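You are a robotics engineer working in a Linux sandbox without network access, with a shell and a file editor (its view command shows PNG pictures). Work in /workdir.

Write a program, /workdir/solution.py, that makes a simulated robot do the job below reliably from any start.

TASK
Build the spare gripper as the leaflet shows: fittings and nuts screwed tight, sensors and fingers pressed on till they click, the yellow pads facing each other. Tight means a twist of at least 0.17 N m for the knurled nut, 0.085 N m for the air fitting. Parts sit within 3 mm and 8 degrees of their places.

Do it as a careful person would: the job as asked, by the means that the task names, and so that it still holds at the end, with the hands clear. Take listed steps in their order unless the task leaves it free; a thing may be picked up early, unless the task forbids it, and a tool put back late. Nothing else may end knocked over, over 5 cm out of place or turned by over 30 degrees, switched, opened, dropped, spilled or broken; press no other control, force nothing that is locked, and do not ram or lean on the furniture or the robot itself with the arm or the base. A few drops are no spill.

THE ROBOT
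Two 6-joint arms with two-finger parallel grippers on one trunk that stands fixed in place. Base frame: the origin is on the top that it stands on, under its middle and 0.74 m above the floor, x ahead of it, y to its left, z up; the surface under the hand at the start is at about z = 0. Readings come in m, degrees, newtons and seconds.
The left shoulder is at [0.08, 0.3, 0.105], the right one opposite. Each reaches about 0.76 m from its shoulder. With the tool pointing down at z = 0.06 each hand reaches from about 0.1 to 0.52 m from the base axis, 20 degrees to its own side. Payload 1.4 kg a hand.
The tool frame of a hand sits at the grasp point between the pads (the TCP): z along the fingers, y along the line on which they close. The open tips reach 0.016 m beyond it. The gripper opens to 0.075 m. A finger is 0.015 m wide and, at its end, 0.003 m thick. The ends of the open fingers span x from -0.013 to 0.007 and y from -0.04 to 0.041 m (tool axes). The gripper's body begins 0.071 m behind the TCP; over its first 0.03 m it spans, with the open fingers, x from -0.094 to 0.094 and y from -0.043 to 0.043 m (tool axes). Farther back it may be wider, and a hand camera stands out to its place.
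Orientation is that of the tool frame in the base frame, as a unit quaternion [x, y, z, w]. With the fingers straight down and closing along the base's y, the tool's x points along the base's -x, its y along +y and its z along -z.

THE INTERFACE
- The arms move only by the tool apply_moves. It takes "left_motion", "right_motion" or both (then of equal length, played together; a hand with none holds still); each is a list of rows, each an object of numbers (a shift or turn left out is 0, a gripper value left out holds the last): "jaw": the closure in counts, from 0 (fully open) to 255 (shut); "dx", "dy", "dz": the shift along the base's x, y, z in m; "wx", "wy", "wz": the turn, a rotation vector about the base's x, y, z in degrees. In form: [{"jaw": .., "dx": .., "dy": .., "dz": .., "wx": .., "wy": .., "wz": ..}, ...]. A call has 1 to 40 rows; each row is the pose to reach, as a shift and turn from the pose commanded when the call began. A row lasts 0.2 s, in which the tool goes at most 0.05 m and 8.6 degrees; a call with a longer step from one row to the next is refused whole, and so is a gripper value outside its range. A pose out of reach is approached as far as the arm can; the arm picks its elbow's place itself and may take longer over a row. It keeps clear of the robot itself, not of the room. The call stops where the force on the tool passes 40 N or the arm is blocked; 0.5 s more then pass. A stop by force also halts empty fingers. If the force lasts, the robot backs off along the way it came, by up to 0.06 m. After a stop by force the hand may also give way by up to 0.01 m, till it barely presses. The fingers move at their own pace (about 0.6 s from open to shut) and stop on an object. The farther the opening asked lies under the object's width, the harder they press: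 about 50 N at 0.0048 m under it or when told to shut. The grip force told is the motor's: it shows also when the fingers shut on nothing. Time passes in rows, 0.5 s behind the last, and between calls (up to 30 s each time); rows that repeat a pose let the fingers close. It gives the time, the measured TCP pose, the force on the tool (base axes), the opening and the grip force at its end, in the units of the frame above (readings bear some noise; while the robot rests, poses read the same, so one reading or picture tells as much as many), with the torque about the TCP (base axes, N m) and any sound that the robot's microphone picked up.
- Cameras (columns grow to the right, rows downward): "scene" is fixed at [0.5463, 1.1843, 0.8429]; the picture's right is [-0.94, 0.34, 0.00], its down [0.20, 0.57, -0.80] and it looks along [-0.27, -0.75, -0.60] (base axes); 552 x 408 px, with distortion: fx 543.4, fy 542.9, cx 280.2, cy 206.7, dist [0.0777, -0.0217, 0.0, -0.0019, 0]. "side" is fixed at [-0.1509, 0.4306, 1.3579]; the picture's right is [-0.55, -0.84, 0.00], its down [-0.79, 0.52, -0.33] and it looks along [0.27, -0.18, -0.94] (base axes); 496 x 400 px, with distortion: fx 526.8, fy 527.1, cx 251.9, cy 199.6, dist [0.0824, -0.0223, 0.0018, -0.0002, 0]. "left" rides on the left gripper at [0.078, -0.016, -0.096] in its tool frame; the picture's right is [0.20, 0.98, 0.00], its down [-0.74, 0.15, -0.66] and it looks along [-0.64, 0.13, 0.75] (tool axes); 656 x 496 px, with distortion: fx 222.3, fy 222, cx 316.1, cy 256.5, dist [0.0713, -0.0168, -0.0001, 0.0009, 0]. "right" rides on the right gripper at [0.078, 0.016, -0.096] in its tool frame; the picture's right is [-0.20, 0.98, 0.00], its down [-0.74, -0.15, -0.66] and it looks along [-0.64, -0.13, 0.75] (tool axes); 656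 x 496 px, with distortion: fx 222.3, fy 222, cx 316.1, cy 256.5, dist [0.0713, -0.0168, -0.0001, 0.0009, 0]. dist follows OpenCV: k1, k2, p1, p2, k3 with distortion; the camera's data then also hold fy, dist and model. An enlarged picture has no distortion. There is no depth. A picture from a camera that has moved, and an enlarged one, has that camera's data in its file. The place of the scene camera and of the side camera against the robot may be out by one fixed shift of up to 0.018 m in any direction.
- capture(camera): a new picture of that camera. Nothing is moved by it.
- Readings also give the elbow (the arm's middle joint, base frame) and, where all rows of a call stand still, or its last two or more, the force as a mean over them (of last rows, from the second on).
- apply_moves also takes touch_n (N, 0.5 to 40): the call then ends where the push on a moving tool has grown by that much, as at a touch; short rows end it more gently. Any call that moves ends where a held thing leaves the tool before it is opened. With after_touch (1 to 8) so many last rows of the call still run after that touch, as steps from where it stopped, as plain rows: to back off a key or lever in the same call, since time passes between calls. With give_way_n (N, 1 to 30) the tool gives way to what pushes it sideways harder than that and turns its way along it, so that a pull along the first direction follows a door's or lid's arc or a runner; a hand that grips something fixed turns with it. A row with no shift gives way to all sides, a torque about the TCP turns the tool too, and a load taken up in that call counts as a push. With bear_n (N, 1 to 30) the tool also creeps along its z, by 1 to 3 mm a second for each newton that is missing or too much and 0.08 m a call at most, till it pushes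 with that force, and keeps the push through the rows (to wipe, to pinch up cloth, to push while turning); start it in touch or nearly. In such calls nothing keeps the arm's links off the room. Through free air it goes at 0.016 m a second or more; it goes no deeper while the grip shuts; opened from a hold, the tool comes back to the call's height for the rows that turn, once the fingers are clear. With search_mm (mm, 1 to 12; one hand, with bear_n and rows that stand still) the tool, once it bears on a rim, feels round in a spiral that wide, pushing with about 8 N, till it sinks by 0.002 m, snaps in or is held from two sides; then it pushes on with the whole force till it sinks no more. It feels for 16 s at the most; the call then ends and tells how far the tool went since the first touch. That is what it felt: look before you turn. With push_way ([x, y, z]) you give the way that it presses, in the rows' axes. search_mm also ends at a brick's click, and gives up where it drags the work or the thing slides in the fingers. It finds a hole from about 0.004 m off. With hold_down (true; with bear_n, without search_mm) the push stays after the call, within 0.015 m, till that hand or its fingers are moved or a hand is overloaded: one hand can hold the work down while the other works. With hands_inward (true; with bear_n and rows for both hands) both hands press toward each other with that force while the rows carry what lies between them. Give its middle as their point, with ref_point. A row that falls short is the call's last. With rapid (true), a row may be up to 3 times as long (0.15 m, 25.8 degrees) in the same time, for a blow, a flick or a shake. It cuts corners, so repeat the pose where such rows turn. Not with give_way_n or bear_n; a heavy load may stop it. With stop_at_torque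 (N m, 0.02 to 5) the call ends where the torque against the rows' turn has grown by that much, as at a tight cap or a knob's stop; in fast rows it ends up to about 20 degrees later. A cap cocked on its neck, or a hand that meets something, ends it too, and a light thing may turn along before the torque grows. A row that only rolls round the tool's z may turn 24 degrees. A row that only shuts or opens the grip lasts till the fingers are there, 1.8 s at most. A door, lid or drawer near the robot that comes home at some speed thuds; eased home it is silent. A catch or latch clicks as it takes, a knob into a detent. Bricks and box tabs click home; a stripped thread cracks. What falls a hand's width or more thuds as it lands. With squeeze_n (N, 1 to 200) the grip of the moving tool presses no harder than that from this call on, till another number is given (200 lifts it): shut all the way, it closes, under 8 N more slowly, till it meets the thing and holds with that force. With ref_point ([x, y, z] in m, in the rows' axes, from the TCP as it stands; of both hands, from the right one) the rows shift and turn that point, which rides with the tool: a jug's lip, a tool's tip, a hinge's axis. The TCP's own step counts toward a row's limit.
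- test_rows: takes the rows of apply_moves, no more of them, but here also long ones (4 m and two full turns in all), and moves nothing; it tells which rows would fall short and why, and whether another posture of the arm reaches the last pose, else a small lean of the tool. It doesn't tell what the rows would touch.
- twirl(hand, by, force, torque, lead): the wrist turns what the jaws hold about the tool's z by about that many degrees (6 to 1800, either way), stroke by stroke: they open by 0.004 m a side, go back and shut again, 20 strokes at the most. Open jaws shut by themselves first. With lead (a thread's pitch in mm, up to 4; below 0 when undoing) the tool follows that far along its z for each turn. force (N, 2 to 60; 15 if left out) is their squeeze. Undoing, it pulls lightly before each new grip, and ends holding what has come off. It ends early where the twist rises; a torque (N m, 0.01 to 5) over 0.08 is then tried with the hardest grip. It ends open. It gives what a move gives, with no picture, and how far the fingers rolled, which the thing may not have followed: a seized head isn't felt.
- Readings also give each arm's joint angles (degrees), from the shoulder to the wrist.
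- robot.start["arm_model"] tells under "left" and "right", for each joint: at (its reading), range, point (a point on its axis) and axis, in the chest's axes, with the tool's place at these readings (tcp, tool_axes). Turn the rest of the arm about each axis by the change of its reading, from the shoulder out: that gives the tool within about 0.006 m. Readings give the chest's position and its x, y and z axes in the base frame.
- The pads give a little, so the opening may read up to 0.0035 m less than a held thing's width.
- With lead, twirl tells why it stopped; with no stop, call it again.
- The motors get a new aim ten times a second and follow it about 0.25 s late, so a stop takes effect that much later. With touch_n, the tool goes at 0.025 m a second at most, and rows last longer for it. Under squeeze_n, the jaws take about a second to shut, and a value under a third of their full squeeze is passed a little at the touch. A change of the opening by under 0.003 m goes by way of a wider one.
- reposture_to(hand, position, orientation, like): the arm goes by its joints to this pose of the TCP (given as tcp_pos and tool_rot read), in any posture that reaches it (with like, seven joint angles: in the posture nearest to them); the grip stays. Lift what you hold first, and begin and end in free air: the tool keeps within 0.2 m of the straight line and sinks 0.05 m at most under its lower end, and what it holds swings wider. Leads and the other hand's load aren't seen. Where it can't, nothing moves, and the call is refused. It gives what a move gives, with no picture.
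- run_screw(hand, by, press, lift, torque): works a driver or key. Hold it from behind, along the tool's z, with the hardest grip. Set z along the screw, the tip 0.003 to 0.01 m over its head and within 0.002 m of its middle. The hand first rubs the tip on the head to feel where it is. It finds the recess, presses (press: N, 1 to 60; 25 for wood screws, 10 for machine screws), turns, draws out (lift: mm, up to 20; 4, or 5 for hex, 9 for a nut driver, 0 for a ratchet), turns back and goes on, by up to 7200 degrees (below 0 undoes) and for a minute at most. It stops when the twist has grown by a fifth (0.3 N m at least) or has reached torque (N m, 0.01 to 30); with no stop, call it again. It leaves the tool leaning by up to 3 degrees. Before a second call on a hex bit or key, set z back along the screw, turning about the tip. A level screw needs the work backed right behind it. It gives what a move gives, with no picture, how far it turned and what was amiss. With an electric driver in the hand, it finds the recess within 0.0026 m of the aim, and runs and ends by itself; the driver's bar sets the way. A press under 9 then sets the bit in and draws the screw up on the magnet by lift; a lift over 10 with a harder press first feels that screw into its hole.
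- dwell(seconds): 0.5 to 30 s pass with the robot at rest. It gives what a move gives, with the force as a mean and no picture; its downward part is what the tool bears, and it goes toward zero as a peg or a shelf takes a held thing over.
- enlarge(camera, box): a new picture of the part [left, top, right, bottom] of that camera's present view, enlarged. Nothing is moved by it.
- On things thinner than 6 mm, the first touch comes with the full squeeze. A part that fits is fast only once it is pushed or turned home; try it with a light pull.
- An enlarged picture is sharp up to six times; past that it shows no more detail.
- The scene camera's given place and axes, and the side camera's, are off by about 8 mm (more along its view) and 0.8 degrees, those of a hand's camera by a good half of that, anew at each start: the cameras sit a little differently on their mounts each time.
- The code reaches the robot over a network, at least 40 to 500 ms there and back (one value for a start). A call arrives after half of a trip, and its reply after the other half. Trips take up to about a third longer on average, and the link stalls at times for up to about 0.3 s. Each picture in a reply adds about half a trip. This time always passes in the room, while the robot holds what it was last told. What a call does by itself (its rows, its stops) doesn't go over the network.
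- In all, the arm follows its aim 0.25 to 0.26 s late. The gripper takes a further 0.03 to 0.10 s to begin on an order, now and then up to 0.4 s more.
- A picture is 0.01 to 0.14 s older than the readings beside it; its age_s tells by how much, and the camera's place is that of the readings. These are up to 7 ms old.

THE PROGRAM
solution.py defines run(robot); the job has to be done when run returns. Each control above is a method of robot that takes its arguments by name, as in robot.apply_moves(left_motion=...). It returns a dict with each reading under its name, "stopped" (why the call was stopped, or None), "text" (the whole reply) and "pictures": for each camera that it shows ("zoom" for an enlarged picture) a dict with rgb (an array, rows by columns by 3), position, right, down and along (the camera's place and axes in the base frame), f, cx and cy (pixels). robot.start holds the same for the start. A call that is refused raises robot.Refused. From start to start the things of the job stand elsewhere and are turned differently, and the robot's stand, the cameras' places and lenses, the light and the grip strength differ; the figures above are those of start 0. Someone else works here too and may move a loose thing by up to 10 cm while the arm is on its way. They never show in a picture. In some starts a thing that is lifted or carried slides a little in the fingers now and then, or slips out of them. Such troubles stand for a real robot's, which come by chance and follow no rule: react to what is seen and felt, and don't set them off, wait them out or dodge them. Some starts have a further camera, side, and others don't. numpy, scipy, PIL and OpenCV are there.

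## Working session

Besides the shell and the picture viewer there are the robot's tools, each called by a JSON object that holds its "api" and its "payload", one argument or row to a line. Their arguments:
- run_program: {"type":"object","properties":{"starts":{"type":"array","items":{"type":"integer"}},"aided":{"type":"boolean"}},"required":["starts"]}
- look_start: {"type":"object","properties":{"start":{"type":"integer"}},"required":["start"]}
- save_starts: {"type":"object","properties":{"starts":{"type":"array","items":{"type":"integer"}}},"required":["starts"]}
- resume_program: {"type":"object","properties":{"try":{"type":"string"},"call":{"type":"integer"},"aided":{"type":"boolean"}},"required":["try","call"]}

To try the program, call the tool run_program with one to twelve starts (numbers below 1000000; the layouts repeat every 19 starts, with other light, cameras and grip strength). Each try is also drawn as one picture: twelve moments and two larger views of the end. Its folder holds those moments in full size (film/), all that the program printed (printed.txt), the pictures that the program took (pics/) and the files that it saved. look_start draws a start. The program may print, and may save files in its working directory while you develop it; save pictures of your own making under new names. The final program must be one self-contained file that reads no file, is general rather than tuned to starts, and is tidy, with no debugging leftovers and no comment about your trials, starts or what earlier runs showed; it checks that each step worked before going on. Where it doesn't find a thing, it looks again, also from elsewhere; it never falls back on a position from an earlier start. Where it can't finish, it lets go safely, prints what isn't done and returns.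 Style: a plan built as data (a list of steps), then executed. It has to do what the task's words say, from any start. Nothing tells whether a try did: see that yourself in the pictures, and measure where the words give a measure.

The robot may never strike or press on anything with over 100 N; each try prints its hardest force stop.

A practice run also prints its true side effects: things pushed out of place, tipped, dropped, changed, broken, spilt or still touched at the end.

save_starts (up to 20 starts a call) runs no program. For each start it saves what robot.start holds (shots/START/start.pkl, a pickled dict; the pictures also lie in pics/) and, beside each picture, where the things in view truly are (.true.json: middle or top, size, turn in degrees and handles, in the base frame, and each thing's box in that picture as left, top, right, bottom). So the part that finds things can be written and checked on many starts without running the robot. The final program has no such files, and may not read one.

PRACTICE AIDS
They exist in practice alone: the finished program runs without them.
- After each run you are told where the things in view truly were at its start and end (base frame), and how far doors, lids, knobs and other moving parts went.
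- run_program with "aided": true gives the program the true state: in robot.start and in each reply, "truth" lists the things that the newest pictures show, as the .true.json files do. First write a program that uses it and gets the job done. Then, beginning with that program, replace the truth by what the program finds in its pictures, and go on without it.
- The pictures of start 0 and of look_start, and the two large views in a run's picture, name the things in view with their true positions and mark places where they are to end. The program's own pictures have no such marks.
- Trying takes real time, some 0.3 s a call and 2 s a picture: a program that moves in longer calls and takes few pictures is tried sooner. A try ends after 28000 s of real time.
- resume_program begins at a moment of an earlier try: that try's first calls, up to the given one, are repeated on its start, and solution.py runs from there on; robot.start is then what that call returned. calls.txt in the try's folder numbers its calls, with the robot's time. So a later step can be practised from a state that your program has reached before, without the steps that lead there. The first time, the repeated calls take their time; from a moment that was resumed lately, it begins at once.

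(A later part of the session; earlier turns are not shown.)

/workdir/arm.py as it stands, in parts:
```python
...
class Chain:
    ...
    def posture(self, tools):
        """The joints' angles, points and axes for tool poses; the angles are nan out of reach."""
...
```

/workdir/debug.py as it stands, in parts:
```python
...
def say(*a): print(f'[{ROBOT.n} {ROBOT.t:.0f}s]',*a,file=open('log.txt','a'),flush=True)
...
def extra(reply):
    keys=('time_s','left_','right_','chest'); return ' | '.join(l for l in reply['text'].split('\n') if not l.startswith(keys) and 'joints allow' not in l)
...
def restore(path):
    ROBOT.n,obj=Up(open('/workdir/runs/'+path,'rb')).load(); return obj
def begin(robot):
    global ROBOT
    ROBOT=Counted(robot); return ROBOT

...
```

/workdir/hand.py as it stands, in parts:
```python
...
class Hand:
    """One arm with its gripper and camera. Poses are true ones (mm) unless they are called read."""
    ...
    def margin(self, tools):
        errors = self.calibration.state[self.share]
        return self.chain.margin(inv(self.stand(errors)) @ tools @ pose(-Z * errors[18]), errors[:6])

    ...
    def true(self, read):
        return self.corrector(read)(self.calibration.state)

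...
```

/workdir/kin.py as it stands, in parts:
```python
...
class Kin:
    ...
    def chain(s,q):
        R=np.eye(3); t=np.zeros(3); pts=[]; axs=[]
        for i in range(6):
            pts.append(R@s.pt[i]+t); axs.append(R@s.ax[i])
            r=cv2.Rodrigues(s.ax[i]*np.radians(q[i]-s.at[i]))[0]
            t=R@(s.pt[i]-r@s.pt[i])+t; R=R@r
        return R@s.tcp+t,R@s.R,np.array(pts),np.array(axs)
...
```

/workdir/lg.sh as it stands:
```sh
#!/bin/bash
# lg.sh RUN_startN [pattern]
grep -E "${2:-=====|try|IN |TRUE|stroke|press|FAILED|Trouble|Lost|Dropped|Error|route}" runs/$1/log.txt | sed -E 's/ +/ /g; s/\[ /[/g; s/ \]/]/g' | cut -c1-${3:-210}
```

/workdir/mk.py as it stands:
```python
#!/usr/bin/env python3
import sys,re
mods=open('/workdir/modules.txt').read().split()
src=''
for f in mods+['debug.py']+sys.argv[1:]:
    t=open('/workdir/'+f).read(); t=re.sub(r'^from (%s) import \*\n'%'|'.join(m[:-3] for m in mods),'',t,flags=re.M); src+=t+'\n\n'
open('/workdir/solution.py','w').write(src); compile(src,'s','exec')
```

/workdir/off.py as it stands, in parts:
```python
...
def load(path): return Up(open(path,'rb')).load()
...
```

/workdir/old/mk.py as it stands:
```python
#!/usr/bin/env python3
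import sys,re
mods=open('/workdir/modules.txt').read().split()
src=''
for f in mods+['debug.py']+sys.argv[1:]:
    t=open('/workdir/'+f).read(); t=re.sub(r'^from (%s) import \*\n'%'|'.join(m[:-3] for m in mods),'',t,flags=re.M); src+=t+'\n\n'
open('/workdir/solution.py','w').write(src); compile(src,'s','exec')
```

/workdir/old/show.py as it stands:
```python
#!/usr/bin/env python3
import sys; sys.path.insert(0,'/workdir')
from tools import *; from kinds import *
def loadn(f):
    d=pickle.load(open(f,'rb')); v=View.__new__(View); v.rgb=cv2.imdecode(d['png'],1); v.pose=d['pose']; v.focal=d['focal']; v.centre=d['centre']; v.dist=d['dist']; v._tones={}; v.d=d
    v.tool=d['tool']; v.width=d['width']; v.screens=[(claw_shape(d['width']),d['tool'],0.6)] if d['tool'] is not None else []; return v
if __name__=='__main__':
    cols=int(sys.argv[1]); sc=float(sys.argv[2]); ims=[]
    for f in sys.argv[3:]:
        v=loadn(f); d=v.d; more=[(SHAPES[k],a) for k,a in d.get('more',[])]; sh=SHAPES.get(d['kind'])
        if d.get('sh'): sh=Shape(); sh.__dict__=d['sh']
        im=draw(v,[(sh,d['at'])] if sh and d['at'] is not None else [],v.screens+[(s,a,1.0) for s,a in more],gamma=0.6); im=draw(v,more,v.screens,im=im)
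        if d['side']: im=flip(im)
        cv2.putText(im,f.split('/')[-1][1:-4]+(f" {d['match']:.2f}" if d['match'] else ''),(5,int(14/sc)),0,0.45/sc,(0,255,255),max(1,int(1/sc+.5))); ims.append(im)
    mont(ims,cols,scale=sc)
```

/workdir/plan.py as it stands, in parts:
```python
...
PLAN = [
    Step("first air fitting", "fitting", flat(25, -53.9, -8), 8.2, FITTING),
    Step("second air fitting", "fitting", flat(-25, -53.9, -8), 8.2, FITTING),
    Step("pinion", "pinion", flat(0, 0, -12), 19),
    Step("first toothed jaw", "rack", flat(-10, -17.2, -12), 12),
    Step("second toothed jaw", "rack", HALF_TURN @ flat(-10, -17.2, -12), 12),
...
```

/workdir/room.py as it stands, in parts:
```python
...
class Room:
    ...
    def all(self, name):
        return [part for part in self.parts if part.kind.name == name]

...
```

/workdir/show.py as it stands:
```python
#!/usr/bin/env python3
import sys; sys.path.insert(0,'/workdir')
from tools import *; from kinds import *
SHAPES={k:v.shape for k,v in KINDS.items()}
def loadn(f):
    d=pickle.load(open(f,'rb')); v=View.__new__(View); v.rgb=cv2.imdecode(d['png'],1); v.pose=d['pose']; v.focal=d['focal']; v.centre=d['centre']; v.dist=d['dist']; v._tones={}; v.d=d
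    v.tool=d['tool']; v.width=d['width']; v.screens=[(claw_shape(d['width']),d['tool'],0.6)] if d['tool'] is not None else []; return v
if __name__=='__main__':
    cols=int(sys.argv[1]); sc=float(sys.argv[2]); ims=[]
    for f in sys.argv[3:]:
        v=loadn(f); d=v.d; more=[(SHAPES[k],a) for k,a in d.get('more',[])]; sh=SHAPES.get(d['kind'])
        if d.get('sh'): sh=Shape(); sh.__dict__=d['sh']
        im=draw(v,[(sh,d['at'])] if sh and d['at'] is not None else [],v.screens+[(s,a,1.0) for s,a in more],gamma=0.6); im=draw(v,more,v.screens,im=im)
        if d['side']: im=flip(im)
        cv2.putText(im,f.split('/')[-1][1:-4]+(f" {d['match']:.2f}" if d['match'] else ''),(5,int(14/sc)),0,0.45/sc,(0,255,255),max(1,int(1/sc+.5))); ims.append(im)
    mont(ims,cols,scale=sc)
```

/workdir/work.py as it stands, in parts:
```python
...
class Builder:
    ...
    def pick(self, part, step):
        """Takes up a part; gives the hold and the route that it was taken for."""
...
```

View /workdir/v/a.png

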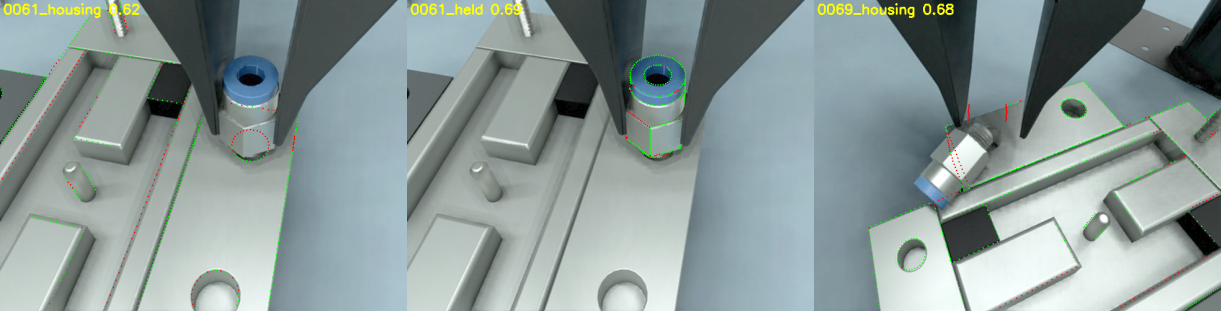

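```bash
cd /workdir && grep -h "left the fingers" runs/02*/printed.txt | head; ./lg.sh 025_start107 '=====|see|route|travel|TROUBLE|found dowel|found holder|set down|at grasp|missed|held' 150 | sed -E 's/Traceback.*//; s/rry_out.*//' | grep -A100 'first dowel' | grep -v 'travel' | head -24; ./lg.sh 025_start107 'found dowel|found holder' 150 | head -3; echo;  ./lg.sh 025_start103 '=====|see|route|travel|TROUBLE|found pinion|found hous' 120 | grep -E -A6 'found pinion|= pinion' | sed -E 's/Traceback.*//' | tail -9; echo; ./lg.sh 025_start102 '=====|see|route|travel|found hous|housing \[' 120 | tail -9
```

```text
[370 546s] ===== first dowel pin cpu 94
[372 555s] see dowel [-1.02 -0.28 0.72 -0.87 0.32 0.08] 0.6 0.63
[372 555s] route left 18.8 lean 25 None
[377 560s] see dowel [2.84 0.28 -0.13 -0.45 -0.27 -0.01] 0.46 0.58
[382 565s] at grasp [1.03 -18.5 -6.83 0.9 -0.11 -0.21] true [-2.9 0.] yaw -31.0 tilt 9
[383 566s] missed p [275.61 -176.55 40.18] lag [-11.2 131.7 34.6] f [-0.3 0.3 0.6] tq [0. 0.02 -0.02] w 0.0 g 43 
[384 567s] TROUBLE the fingers have missed the dowel ceback (most recent call last): File "solution.py", line 1860, in ca
[387 572s] see dowel [0.8 -0.27 -0.37 0.26 0.28 0.11] 0.22 0.38
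[387 572s] TROUBLE the dowel isn't where it was 
[398 593s] found dowel 1 [279.32 -209.46 5.] 91 0.49 true [-1.3 4.5] yaw 2.0 tilt 90
[401 603s] see dowel [-0.98 -0.52 2.01 -0.17 -0.61 0.07] 0.41 0.53
[403 607s] see dowel [-1.43 0.1 0.31 -0.1 -0.02 0.03] 0.47 0.62
[403 607s] route right 9.3 lean 7 None
[407 610s] see dowel [0.4 -0.15 1.78 -0.1 -0.29 0.01] 0.6 0.67
[408 611s] at grasp [0.59 -0.37 0.1 -0.25 -0.16 0.08] true [-1.7 2.5] yaw -163.0 tilt 0
[412 614s] held 0.33 news [-0.38 -0.26 -0.38 0.22 -1.13 0.02] surprise 1.1 taken [0. 0. 0. 0. 0. 0.]
[414 618s] held 0.63 news [-0.35 -0.3 -0.46 -0.3 -1.38 -0.04] surprise 1.1 taken [-0.17 -0.13 -0.08 -0.26 -0.36 -0.13]
[420 623s] held 0.7 news [-0.78 -0.36 0.55 -0.56 -0.64 -0.07] surprise 1.2 taken [-0.28 -0.18 -0.09 -0.32 -0.36 -0.15]
[433 636s] ===== second dowel pin cpu 103
[433 636s] TROUBLE the dowel isn't where it was 
[38 49s] found holder 0 [403.44 -71.38 13.] 90 0.79 
[38 49s] found dowel 0 [279.66 -195.41 14.] 0 0.54 true [-1.7 2.4] yaw -32.0 tilt 0
[339 503s] found dowel 0 [410.92 -182.28 14.] 0 0.58 true [-1.9 2.3] yaw -163.0 tilt 0

[48 89s] travel right 3 7.1 [217.7 -47.64 90.]
--
[183 292s] ===== pinion cpu 55
[183 292s] travel right 12 -25.5 [17.45 80.33 75.]
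[183 292s] TROUBLE there is no clear way for the right arm self.mount(step) ~~~~~~~~~~^^^^^^ File "solution.py", line 18
[184 295s] travel right 12 -25.5 [17.45 80.33 75.]
[184 295s] TROUBLE there is no clear way for the right arm self.mount(step) ~~~~~~~~~~^^^^^^ File "solution.py", line 18
[185 297s] travel right 12 -25.5 [17.45 80.33 75.]
[185 297s] TROUBLE there is no clear way for the right arm self.mount(step) ~~~~~~~~~~^^^^^^ File "solution.py", line 18

[108 218s] travel right 1 5.4 [476.28 -76.18 74.]
[110 221s] see fitting [-0.16 -0.37 -1.37 1.19 0.1 -1.07] 0.57 0.66
[110 221s] route right 17.0 lean 0 None
[114 226s] see fitting [0.24 -1.57 -0.13 1.11 -0.17 1.4] 0.6 0.61
[120 232s] travel right 1 0.8 [286.46 116.8 90.06]
[122 240s] housing [0.92 1.67 1.73 0.28 -1.07 0.08] 0.78
[126 244s] housing [-0.38 0.04 -0.36 0.15 0.3 -0.04] 0.71
[136 257s] housing [0.93 1.73 -0.3 -0.4 0.27 0.48] 0.74
[138 260s] housing [1.35 -0.17 0.48 0.8 -0.46 -0.23] 0.71
```

```bash
cd /workdir && cat arm.py && sed -n 1,66p geo.py | grep -E '^def|^class|^[A-Z]' && cat off.py
```

```text
from geo import *

DOWN = np.diag([-1.0, 1.0, -1.0])
JOINTS = [0, 1, 3, 4, 5, 6]


def upright(place, yaw, lean=0.0):
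    """A tool pose that points down, turned by yaw and leaning about the line on which the fingers close."""
    return pose(place, turn(Z * yaw) @ turn(-Y * lean) @ DOWN)


def dot(a, b):
    return (a * b).sum(-1, keepdims=True)


class Chain:
    """An arm's kinematics: a turning foot, three joints in one upright plane, a side joint and a roll."""

    def __init__(self, model, chest, tool):
        points = (np.array(model["point"])[JOINTS] + chest) * 1000
        wrist = points[5] + tool[:3, 2] * ((points[4] - points[5]) @ tool[:3, 2])
        self.foot, self.wrist = points[0] * (1, 1, 0), carry(inv(tool), wrist) * (1, 0, 1)
        self.shoulder = np.linalg.norm((points[1] - points[0])[:2]), points[1, 2]
        self.upper, self.fore, self.drop = np.linalg.norm(np.diff([*points[1:4], wrist], axis=0), axis=1)
        joints, _, axes = self.posture(tool)
        signs = np.sign(dot(axes, np.array(model["axis"])[JOINTS]))
        self.limits = np.sort(joints[:, None] + signs * (np.array(model["range"]) - np.c_[model["at"]])[JOINTS])
        self.limits[0] = np.clip(self.limits[0], -125, 125)

    def posture(self, tools):
        """The joints' angles, points and axes for tool poses; the angles are nan out of reach."""
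        wrist, back = tools[..., :3, 3] + tools[..., :3, :3] @ self.wrist, -tools[..., :3, 2]
        bearing = np.arctan2(wrist[..., 1:2] - self.foot[1], wrist[..., :1] - self.foot[0])
        out, across = X * np.cos(bearing) + Y * np.sin(bearing), Y * np.cos(bearing) - X * np.sin(bearing)
        pitch = np.arctan2(dot(back, out), back[..., 2:])
        ahead, up = out * np.cos(pitch) - Z * np.sin(pitch), out * np.sin(pitch) + Z * np.cos(pitch)
        shoulder, knuckle = self.foot + out * self.shoulder[0] + Z * self.shoulder[1], wrist + self.drop * up
        span = np.linalg.norm(knuckle - shoulder, axis=-1, keepdims=True)
        cosine = (self.upper ** 2 + span ** 2 - self.fore ** 2) / (2 * self.upper * span)
        upper = np.arctan2(dot(knuckle - shoulder, out), (knuckle - shoulder)[..., 2:]) - np.arccos(cosine.clip(-1, 1))
        elbow = shoulder + self.upper * (out * np.sin(upper) + Z * np.cos(upper))
        fore = np.where(cosine < 1, np.arctan2(dot(knuckle - elbow, out), (knuckle - elbow)[..., 2:]), np.nan)
        roll = np.arctan2(dot(ahead, -tools[..., :3, 1]), dot(ahead, -tools[..., :3, 0]))
        joints = np.concatenate([bearing, upper, fore - upper, pitch - fore, np.arcsin(dot(back, -across).clip(-1, 1)), roll], -1)
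        points = np.stack([0 * out + self.foot, shoulder, elbow, knuckle, wrist, wrist], -2)
        return np.degrees(joints), points, np.stack([0 * out + Z, across, across, across, ahead, back], -2)

    def margin(self, tools, offsets=0.0):
        """How many degrees the joints keep from their limits; negative where a pose can't be taken."""
        joints = self.posture(tools)[0] - offsets
        return np.nan_to_num(np.minimum(joints - self.limits[:, 0], self.limits[:, 1] - joints).min(-1), nan=-99)

    def slopes(self, tool):
        """The tool's step (mm, degrees) for one degree of each joint."""
        _, points, axes = self.posture(tool)
        return np.r_[np.radians(np.cross(axes, tool[:3, 3] - points)).T, axes.T]

    def polar(self, tool):
        """A tool pose as the wrist's bearing and radius, the tool's height, and its pitch, side turn and roll."""
        joints, points, axes = self.posture(tool)
        pitch = np.degrees(np.arctan2(-axes[4, 2], np.cross(axes[4], axes[1])[2]))
        return np.r_[joints[0], np.linalg.norm((points[5] - self.foot)[:2]), tool[2, 3], pitch, joints[4:]]

    def tool(self, polar):
        bearing, radius, height, pitch, side, roll = polar
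        rot = turn(Z * bearing) @ turn(Y * pitch) @ turn(X * side) @ turn(Z * roll) @ DOWN
        place = self.foot + turn(Z * bearing) @ X * radius - rot @ self.wrist
        return pose((place[0], place[1], height), rot)

    def sweep(self, start, end, pace=1.0):
        """Tool poses along the arm's natural way between two, at pace 1 as the rows of a move."""
        a, b = self.polar(start), self.polar(end)
        fine = [self.tool(a + (b - a) * share) for share in np.linspace(0, 1, 5)]
        steps = np.array([gap(after, before) for before, after in zip(fine, fine[1:])])
        count = int(4 * np.linalg.norm((steps / (36, 36, 36, 7.5, 7.5, 7.5)).reshape(-1, 3), axis=1).max() / pace) + 1
        return [self.tool(a + (b - a) * (i + 1) / count) for i in range(count)]
X, Y, Z = np.eye(3)
def unit(v):
def turn(vector):
def angles(rot):
def pose(place=(0, 0, 0), rot=np.eye(3)):
def flat(x, y, z=0.0, yaw=0.0):
def inv(t):
def carry(t, points):
def nudge(t, step):
def gap(a, b):
def wrap(angle, period=360):
def yaw_of(t):
def squared(matrix):
# offline: exec the built solution in this namespace
import os; os.environ['OMP_NUM_THREADS']='1'
exec(compile(open('/workdir/solution.py').read(),'solution.py','exec'),globals())
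import glob
class _R: n=0; t=0; truth=None; truths=[[]]
ROBOT=_R(); QUIET=[True]
def say(*a):
    if not QUIET[0]: print(*a)
def note(*a,**k): pass
class Pk2(Pk):
    def persistent_id(s,o):
        if type(o).__name__=='Replay': return ('robot',)
        if isinstance(o,type) and globals().get(o.__name__) is o and o.__module__=='off': return ('cls',o.__name__)
        return super().persistent_id(o)
def load(path): return Up(open(path,'rb')).load()
def unpack(r): return {**r,'pictures':{k:{**p,'rgb':cv2.imdecode(p['png'],1)} for k,p in r['pictures'].items()}}
class Replay:
    def __init__(s,i):
        d=pickle.load(open(sorted(glob.glob(f'/workdir/runs/*_start{i}/survey.pkl'))[-1],'rb')); s.start=unpack(d['start']); s.log=d['log']; s.i=0
    def __getattr__(s,name):
        def call(**kw):
            n,k,r=s.log[s.i]; s.i+=1; assert n==name,(n,name); return unpack(r)
        return call
def surveyed(i):
    R=Replay(i); B=Builder(R); views=[]
    for h in B.room.hands:
        for j in range(7):
            while R.log[R.i][0]=='apply_moves' and (j or R.log[R.i+1][0]=='apply_moves' and R.log[R.i+2][0]=='apply_moves'): h.take(R.apply_moves())
            if j==0:
                if R.log[R.i+1][0]=='apply_moves': h.take(R.apply_moves())
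                h.aim=h.read; h.find_camera()
            views.append(h.look())
        h.table=table_colour(views[-7:]); h.reply=None
    B.finder.calibrate(views); B.finder.take_stock(views,TABLE); return B
```

```bash
cd /workdir && cat > x6.py <<'E'
def run(robot):
    robot=begin(robot); B=restore('025_start107/ck_5.pk')
    h=B.room.hands[0]; old=Hand.take
    def take(s,r):
        old(s,r); say(s.side,'joints',s.chain.posture(s.read)[0],'margin',s.chain.margin(s.read),'aim margin',s.chain.margin(s.aim),'f',s.force,extra(r)[:260])
    Hand.take=take
    say(h.chain.limits.T)
    step=PLAN[5]; B.part=None
    try: B.pick(B.room.all('dowel')[0],step)
    except Trouble as e: say(e)
E
./mk.py x6.py; grep CHECKPOINT runs/025_start107/log.txt | sed -n 6p
```

```text
[370 546s] CHECKPOINT 5
```

{"api": "resume_program", "payload": {
  "try": "025_start107",
  "call": 370,
  "aided": true
}}

```text
start 107: the program ran to its end; ended at 570 s after 16 calls; force stops 0; side effects: gr dowel1 is still touched; picture: runs/026_start107/film.png
truly, at the start (base frame, m): gripper housing middle [0.352, 0.186, 0.03], turned -79.0 degrees; pinion middle [0.339, 0.024, 0.013], turned -92.0 degrees; gripper cover middle [0.426, 0.453, 0.016], turned -95.0 degrees; toothed jaw middle [0.32, 0.533, 0.018], turned 176.0 degrees; dowel pin middle [0.409, -0.18, 0.014], turned -163.0 degrees; toothed jaw middle [0.289, 0.374, 0.018], turned 116.0 degrees; dowel pin middle [0.278, -0.193, 0.014], turned -32.0 degrees; gripper finger middle [0.183, 0.353, 0.034], turned -1.0 degrees; knurled nut middle [0.196, -0.101, 0.009], turned -173.0 degrees; air fitting middle [0.208, 0.004, 0.018], turned -145.0 degrees; jaw sensor middle [0.484, 0.123, 0.024],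 turned 72.0 degrees; gripper finger middle [0.462, 0.309, 0.034], turned -2.0 degrees; knurled nut middle [0.145, 0.005, 0.009], turned -121.0 degrees; air fitting middle [0.463, -0.097, 0.018], turned -36.0 degrees; jaw sensor middle [0.262, -0.079, 0.024], turned 21.0 degrees; cover rest middle [0.426, 0.453, 0.006], turned -95.0 degrees
truly, at the end (base frame, m): gripper housing middle [0.352, 0.186, 0.03], turned -79.0 degrees; pinion middle [0.354, 0.179, 0.054], turned -122.0 degrees; gripper cover middle [0.426, 0.453, 0.016], turned -95.0 degrees; toothed jaw middle [0.375, 0.182, 0.056], turned 63.0 degrees; dowel pin middle [0.409, -0.18, 0.014], turned -163.0 degrees; toothed jaw middle [0.322, 0.191, 0.069], turned -102.0 degrees; dowel pin middle [0.275, -0.194, 0.041], turned -32.0 degrees; gripper finger middle [0.183, 0.353, 0.034], turned -1.0 degrees; knurled nut middle [0.196, -0.101, 0.009], turned -173.0 degrees; air fitting middle [0.306, 0.151, 0.048], turned -148.0 degrees; jaw sensor middle [0.484, 0.123, 0.024], turned 72.0 degrees; gripper finger middle [0.462, 0.309, 0.034], turned -2.0 degrees; knurled nut middle [0.145, 0.005, 0.009], turned -121.0 degrees; air fitting middle [0.328, 0.212, 0.047], turned 19.0 degrees; jaw sensor middle [0.262, -0.079, 0.024], turned 21.0 degrees; pin holder middle [0.403, -0.07, 0.013], turned -90.0 degrees
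```

```bash
cd /workdir && sed -E 's/ +/ /g' runs/026_start107/log.txt | cut -c1-330
```

```text
[370 0s] [[-125. -88. -11.77 -254.22 -88. -117.98]
 [ 125. 118. 161.23 -78.22 88. 118.02]]
[370 0s] travel left 4 2.0 [ 275.24 -194.92 78.06]
[371 549s] left joints [ -68.95 6.08 96.08 -105.97 20.93 -117.58] margin 0.3977829243602855 aim margin 9.419235250501103 f [ 0.4 -2.7 -0.4] left hand out of reach, approached as far as the arm can: row 26 (row 26: joint 6 at its end (1 is at the shoulder); short by 0.003 m and 2.0 degrees)
[372 549s] see dowel [ 0.82 -2.75 -1.2 0.99 -0.15 0.58] 0.49 0.59
[372 549s] travel left 1 10.2 [225. 320. 165.]
[373 558s] left joints [ 5.77 -15.7 94.74 -82.14 -0.03 0.43] margin 3.9107593930524445 aim margin 0.3977829243602855 f [-0.4 -0.1 -1.4] 
[373 558s] travel right 1 18.6 [ 282.67 -195.52 78.66]
[374 560s] right joints [ 24.22 16.66 85.72 -89.28 1.28 -6. ] margin 11.035698406587002 aim margin 5.297466211706549 f [-0.3 0.2 0.5] 
[375 560s] see dowel [-2.28 0.81 -0.58 -0.11 -0.14 0.17] 0.43 0.57
[375 560s] route right 9.6 lean 7 None
[376 562s] right joints [ 25.03 10.36 95.46 -99.87 0.87 -7.01] margin 21.625067724789247 aim margin 10.762656669638204 f [5.1 1.2 0.4] 
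[377 562s] right joints [ 24.85 10.11 95.72 -100.02 0.92 -6.48] margin 21.774004166212677 aim margin 21.558983249437418 f [-1.5 -0.6 -0.6] 
[378 563s] right joints [ 25.12 10.51 94.97 -99.99 0.38 -6.78] margin 21.745678545509364 aim margin 21.511663970727582 f [-1.4 -0.6 -1.1] 
[379 564s] right joints [ 25.27 12.1 99.66 -106.29 0.51 -7.04] margin 28.047808732269814 aim margin 21.331392162069136 f [0. 0.1 0.6] 
[380 564s] see dowel [ 0.11 0.22 1.59 -0.12 -0.24 0. ] 0.59 0.63
[381 566s] right joints [ 25.17 12.4 99.65 -106.23 0.48 -6.94] margin 27.985184292318834 aim margin 27.84734486857593 f [-1.1 -0.9 -0.2] 
[382 566s] right joints [ 25.14 12.47 99.44 -106.19 0.45 -6.91] margin 27.948218539040383 aim margin 27.63394305168002 f [-1.1 -0.5 -0.6] 
[382 566s] at grasp [ 0.95 -0.07 0.18 0.1 0.14 0.01] true [-0.7 2.3] yaw -32.0 tilt 0
[383 568s] right joints [ 24.91 12.98 98.86 -105.93 0.6 -6.67] margin 27.690032468975758 aim margin 27.475383880045342 f [-0.8 0.9 0.3] 
[383 568s] gripped p [ 280.74 -194.88 33.78] lag [-1.3 0.7 -0.1] f [-0.8 0.9 0.3] tq [ 0. -0.01 0.01] w 8.3 g 59 
[384 569s] right joints [ 24.79 12.74 97.6 -103.85 0.64 -6.66] margin 25.610164345109908 aim margin 27.475383880045342 f [ 0.1 -0.1 -0.6] 
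[385 570s] right joints [ 25.17 11.08 94.92 -99.44 0.44 -6.69] margin 21.202292041393378 aim margin 25.240921459594574 f [-3.7 -2. -1.1] 
[386 570s] held 0.4 news [ 1.85 -0.38 -0.36 0.55 -1.19 0.07] surprise 3.1 taken [ 1.72 -0.3 0.13 0.17 -0.7 0.07]
```

```bash
cd /workdir && cat shapes.py | sed -n 1,103p | cut -c1-220; python3 -c "
import json,glob
for f in glob.glob('shots/0/pics/*scene*.true.json')+glob.glob('start0/pics/000_scene.json'):
    d=json.load(open(f)); print(f,str(d)[:700])"; ./show.py 4 0.5 runs/025_start109/n0656_check.pkl runs/025_start109/n0726_check.pkl runs/025_start109/n0220_check.pkl runs/025_start109/n0785_check.pkl
```

```text
from vis import *

TOP = 38.0  # height of the housing's top face; the housing's frame lies in that face


def housing_shape():
    s = Shape(2.0).block(-85, 85, -33.9, 33.9, -27.4, -12, "b")
    s.loop([(-85, -33.9, 0), (85, -33.9, 0), (85, 33.9, 0), (-85, 33.9, 0)])
    s.block(-41.9, 41.9, -68.9, -33.9, -27.4, 0.2, "tsb")
    s.paint("slate").block(-39.9, 39.9, 33.9, 64, -27.4, 0.1, "tsb").paint("grey")
    for k in (1, -1):
        s.block(k * 58.2, k * 85, -33.9, 33.9, -12, 0).block(-58.2, 58.2, k * 25.2, k * 33.9, -12, 0)
        s.block(k * 15, k * 58.2, -9.5, 9.5, -12, -0.4).block(k * 38.35, k * 58.2, -k * 9.5, -k * 25.2, -12, -0.4, "t")
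        s.line((k * 58.2, -33.9, 0), (k * 58.2, 33.9, 0)).line((-58.2, k * 25.2, 0), (58.2, k * 25.2, 0))
        s.line((k * 15, -9.5, -0.4), (k * 15, 9.5, -0.4)).line((k * 15, k * 9.5, -0.4), (k * 58.2, k * 9.5, -0.4))
        s.line((k * 85, 33.9, 0), (k * 85, 33.9, -27.4)).line((k * 85, -33.9, 0), (k * 85, -33.9, -27.4))
        s.ring(5.3, 0, k * 71.15, -k * 18).ring(6.55, 0.2, k * 25, -53.9).ring(6.4, 0.1, k * 25, 52.2)
        s.barrel(2.7, 0, 21.35, k * 71.2, k * 14.1, "st")
    return s.barrel(2.95, -12, 7)


def cover_shape():
    s = Shape(2.0).paint("orange").block(-85, 85, -27.9, 27.9, 0, 8, "tsb").ring(7.8, 8)
    for k in (1, -1):
        s.ring(5.7, 8, k * 71.2, -k * 18).ring(3.6, 8, k * 71.2, k * 14.1)
        s.loop([(k * x, k * y, 8) for x, y in ((18.1, 10.7), (54.2, 10.7), (54.2, 24), (18.1, 24))])
    return s


def fitting_shape():
    s = Shape(0.7).paint("blue").barrel(7.97, 32.3, 36, edges="st").ring(3.96, 36).paint("chrome")
    s.barrel(6.3, 1.3, 8, edges="sb").barrel(8.27, 24.2, 32.3, edges="st")
    corners = [(10.4 * np.cos(a), 10.4 * np.sin(a)) for a in np.arange(6) * np.pi / 3]
    for z in (8, 24.2):
        s.loop([(x, y, z) for x, y in corners])
    for x, y in corners:
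        s.line((x, y, 8), (x, y, 24.2))
    return s.solid([(x, y, z) for x, y in corners for z in (8, 24.2)])


def pinion_shape():
    return Shape(0.7).paint("brass").barrel(6.9, 12, 26, edges="st").ring(3.3, 26).barrel(10.1, 0, 12, edges="sb")


def rack_shape():
    s = Shape(1.0).paint("steel").block(-38, 38, -7.2, 7.2, 0, 11.5, "tsb").block(-32.8, -19.2, -5.3, 5.3, 11.5, 21.5, "st")
    return s.block(-30.5, -21.5, -4.5, 4.5, 21.5, 35, "st").block(-29, -23, -3, 3, 35, 36, "t")


def dowel_shape():
    return Shape(0.6).paint("steel").barrel(5, 1.2, 26.7, edges="stb").ring(3.7, 28).barrel(3.7, 0, 28, edges="")


def nut_shape():
    return Shape(0.7).paint("brass").barrel(12.1, 6.3, 17.8, edges="stb").ring(3.4, 18).barrel(7.5, 0, 6.3, edges="sb")


def sensor_shape():
    s = Shape(0.7).paint("yellow").barrel(7.95, 17.6, 38, edges="sb").ring(6.5, 40.3).paint("chrome")
    return s.barrel(5.95, 0.5, 17.6, edges="sb").barrel(4.6, 38, 47, edges="st").ring(3.6, 47)


def finger_shape():
    s = Shape(1.2).paint("yellow").block(7.8, 10.4, -1.95, 17.6, 40, 67, "tsb")
    s.paint("black").block(-10.15, 7.8, -18.5, 18.5, 0, 20.8, "tsb")
    root = [(-10.15, -2.9, 20.8), (7.8, -2.9, 20.8), (7.8, 18.6, 20.8), (-10.15, 18.6, 20.8)]
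    tip = [(-2.7, -2.9, 68), (7.8, -2.9, 68), (7.8, 18.6, 68), (-2.7, 18.6, 68)]
    for a, b in zip(root, tip):
        s.line(a, b)
    waist = list(0.6 * np.array(root) + 0.4 * np.array(tip))
    return s.loop(tip).solid(root + waist).solid(waist + tip)


def holder_shape():
    s = Shape(2.0).block(-66, 66, -42, 42, 0, 26, "tsb")
    for x in (-48, 0, 48):
        s.ring(6.5, 26, x, -24).ring(6.5, 26, x, 24)
    return s


def rest_shape():
    return Shape().block(-65, -55, -34, 34, 0, 12).block(55, 65, -34, 34, 0, 12)


def mast_shape():
    return Shape().barrel(49, 0, 31).barrel(40, 31, 88).barrel(19, 88, 900)


@lru_cache
def claw_shape(width):
    """The robot's own two fingers at an opening, in the tool's frame."""
    s = Shape(1.0)
    for k in (1, -1):
        def at(*corners):
            return [(x, k * (width / 2 + y), z) for x, y, z in corners]
        s.line(*at((6.5, 3.0, 11.1), (6.5, 7.4, -13.5))).line(*at((6.5, 7.4, -13.5), (6.5, 20.5, -45)))
        s.line(*at((6.5, -0.3, 11.1), (6.5, 2.7, -45))).line(*at((-6.1, -0.3, 12.75), (-43.2, 1.5, -30)))
        s.line(*at((6.7, -0.3, 12.8), (6.7, 3.0, 12.8)))
        s.solid(at((6.5, -0.3, 12.8), (6.5, 3, 12.8), (4, -0.3, 15), (-4, -0.3, 15), (-4, 3, 15),
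                   (6.5, 7.4, -13.5), (6.5, 1, -13.5), (-29, 0.8, -13.5), (-29, 7.4, -13.5)))
        s.solid(at((6.5, 7.4, -13.5), (6.5, 1, -13.5), (-29, 0.8, -13.5), (-29, 7.4, -13.5),
                   (6.5, 3, -52), (6.5, 23.5, -52), (-62, 2.5, -52), (-62, 23.5, -52)))
    return s.block(-94, 7, -50, 50, -100, -64)
shots/0/pics/000_scene.true.json {'time_s': 0.0, 'things': [{'name': 'gripper housing', 'centre': [0.363, 0.182, 0.03], 'size': [0.17, 0.133, 0.06], 'yaw': -91.0, 'tilt': 0, 'foot_top_z': [0.0, 0.06], 'box': [189, 199, 252, 256]}, {'name': 'pinion', 'centre': [0.295, 0.058, 0.013], 'size': [0.02, 0.02, 0.026], 'yaw': 160.0, 'tilt': 0, 'foot_top_z': [0.0, 0.026], 'box': [230, 189, 238, 201]}, {'name': 'gripper cover', 'centre': [0.439, 0.409, 0.016], 'size': [0.17, 0.056, 0.008], 'yaw': -98.0, 'tilt': 0, 'foot_top_z': [0.012, 0.02], 'box': [194, 271, 232, 339]}, {'name': 'toothed jaw', 'centre': [0.187, 0.452, 0.018], 'size': [0.076, 0.014, 0.036], 'yaw': -20.0, 'tilt': 0, 'foot_top_z': [0.0, 0.036], 'box': [316, 280, 353, 2
start0/pics/000_scene.json {'position': [0.5463, 1.1843, 0.8429], 'right': [-0.9406, 0.3395, 0.0], 'down': [0.205, 0.568, -0.7971], 'along': [-0.2706, -0.7497, -0.6039], 'f': 543.4, 'cx': 280.2, 'cy': 206.7, 'fy': 542.9, 'dist': [0.0777, -0.0217, 0.0, -0.0019, 0], 'model': 'radial', 'age_s': 0.03}
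```

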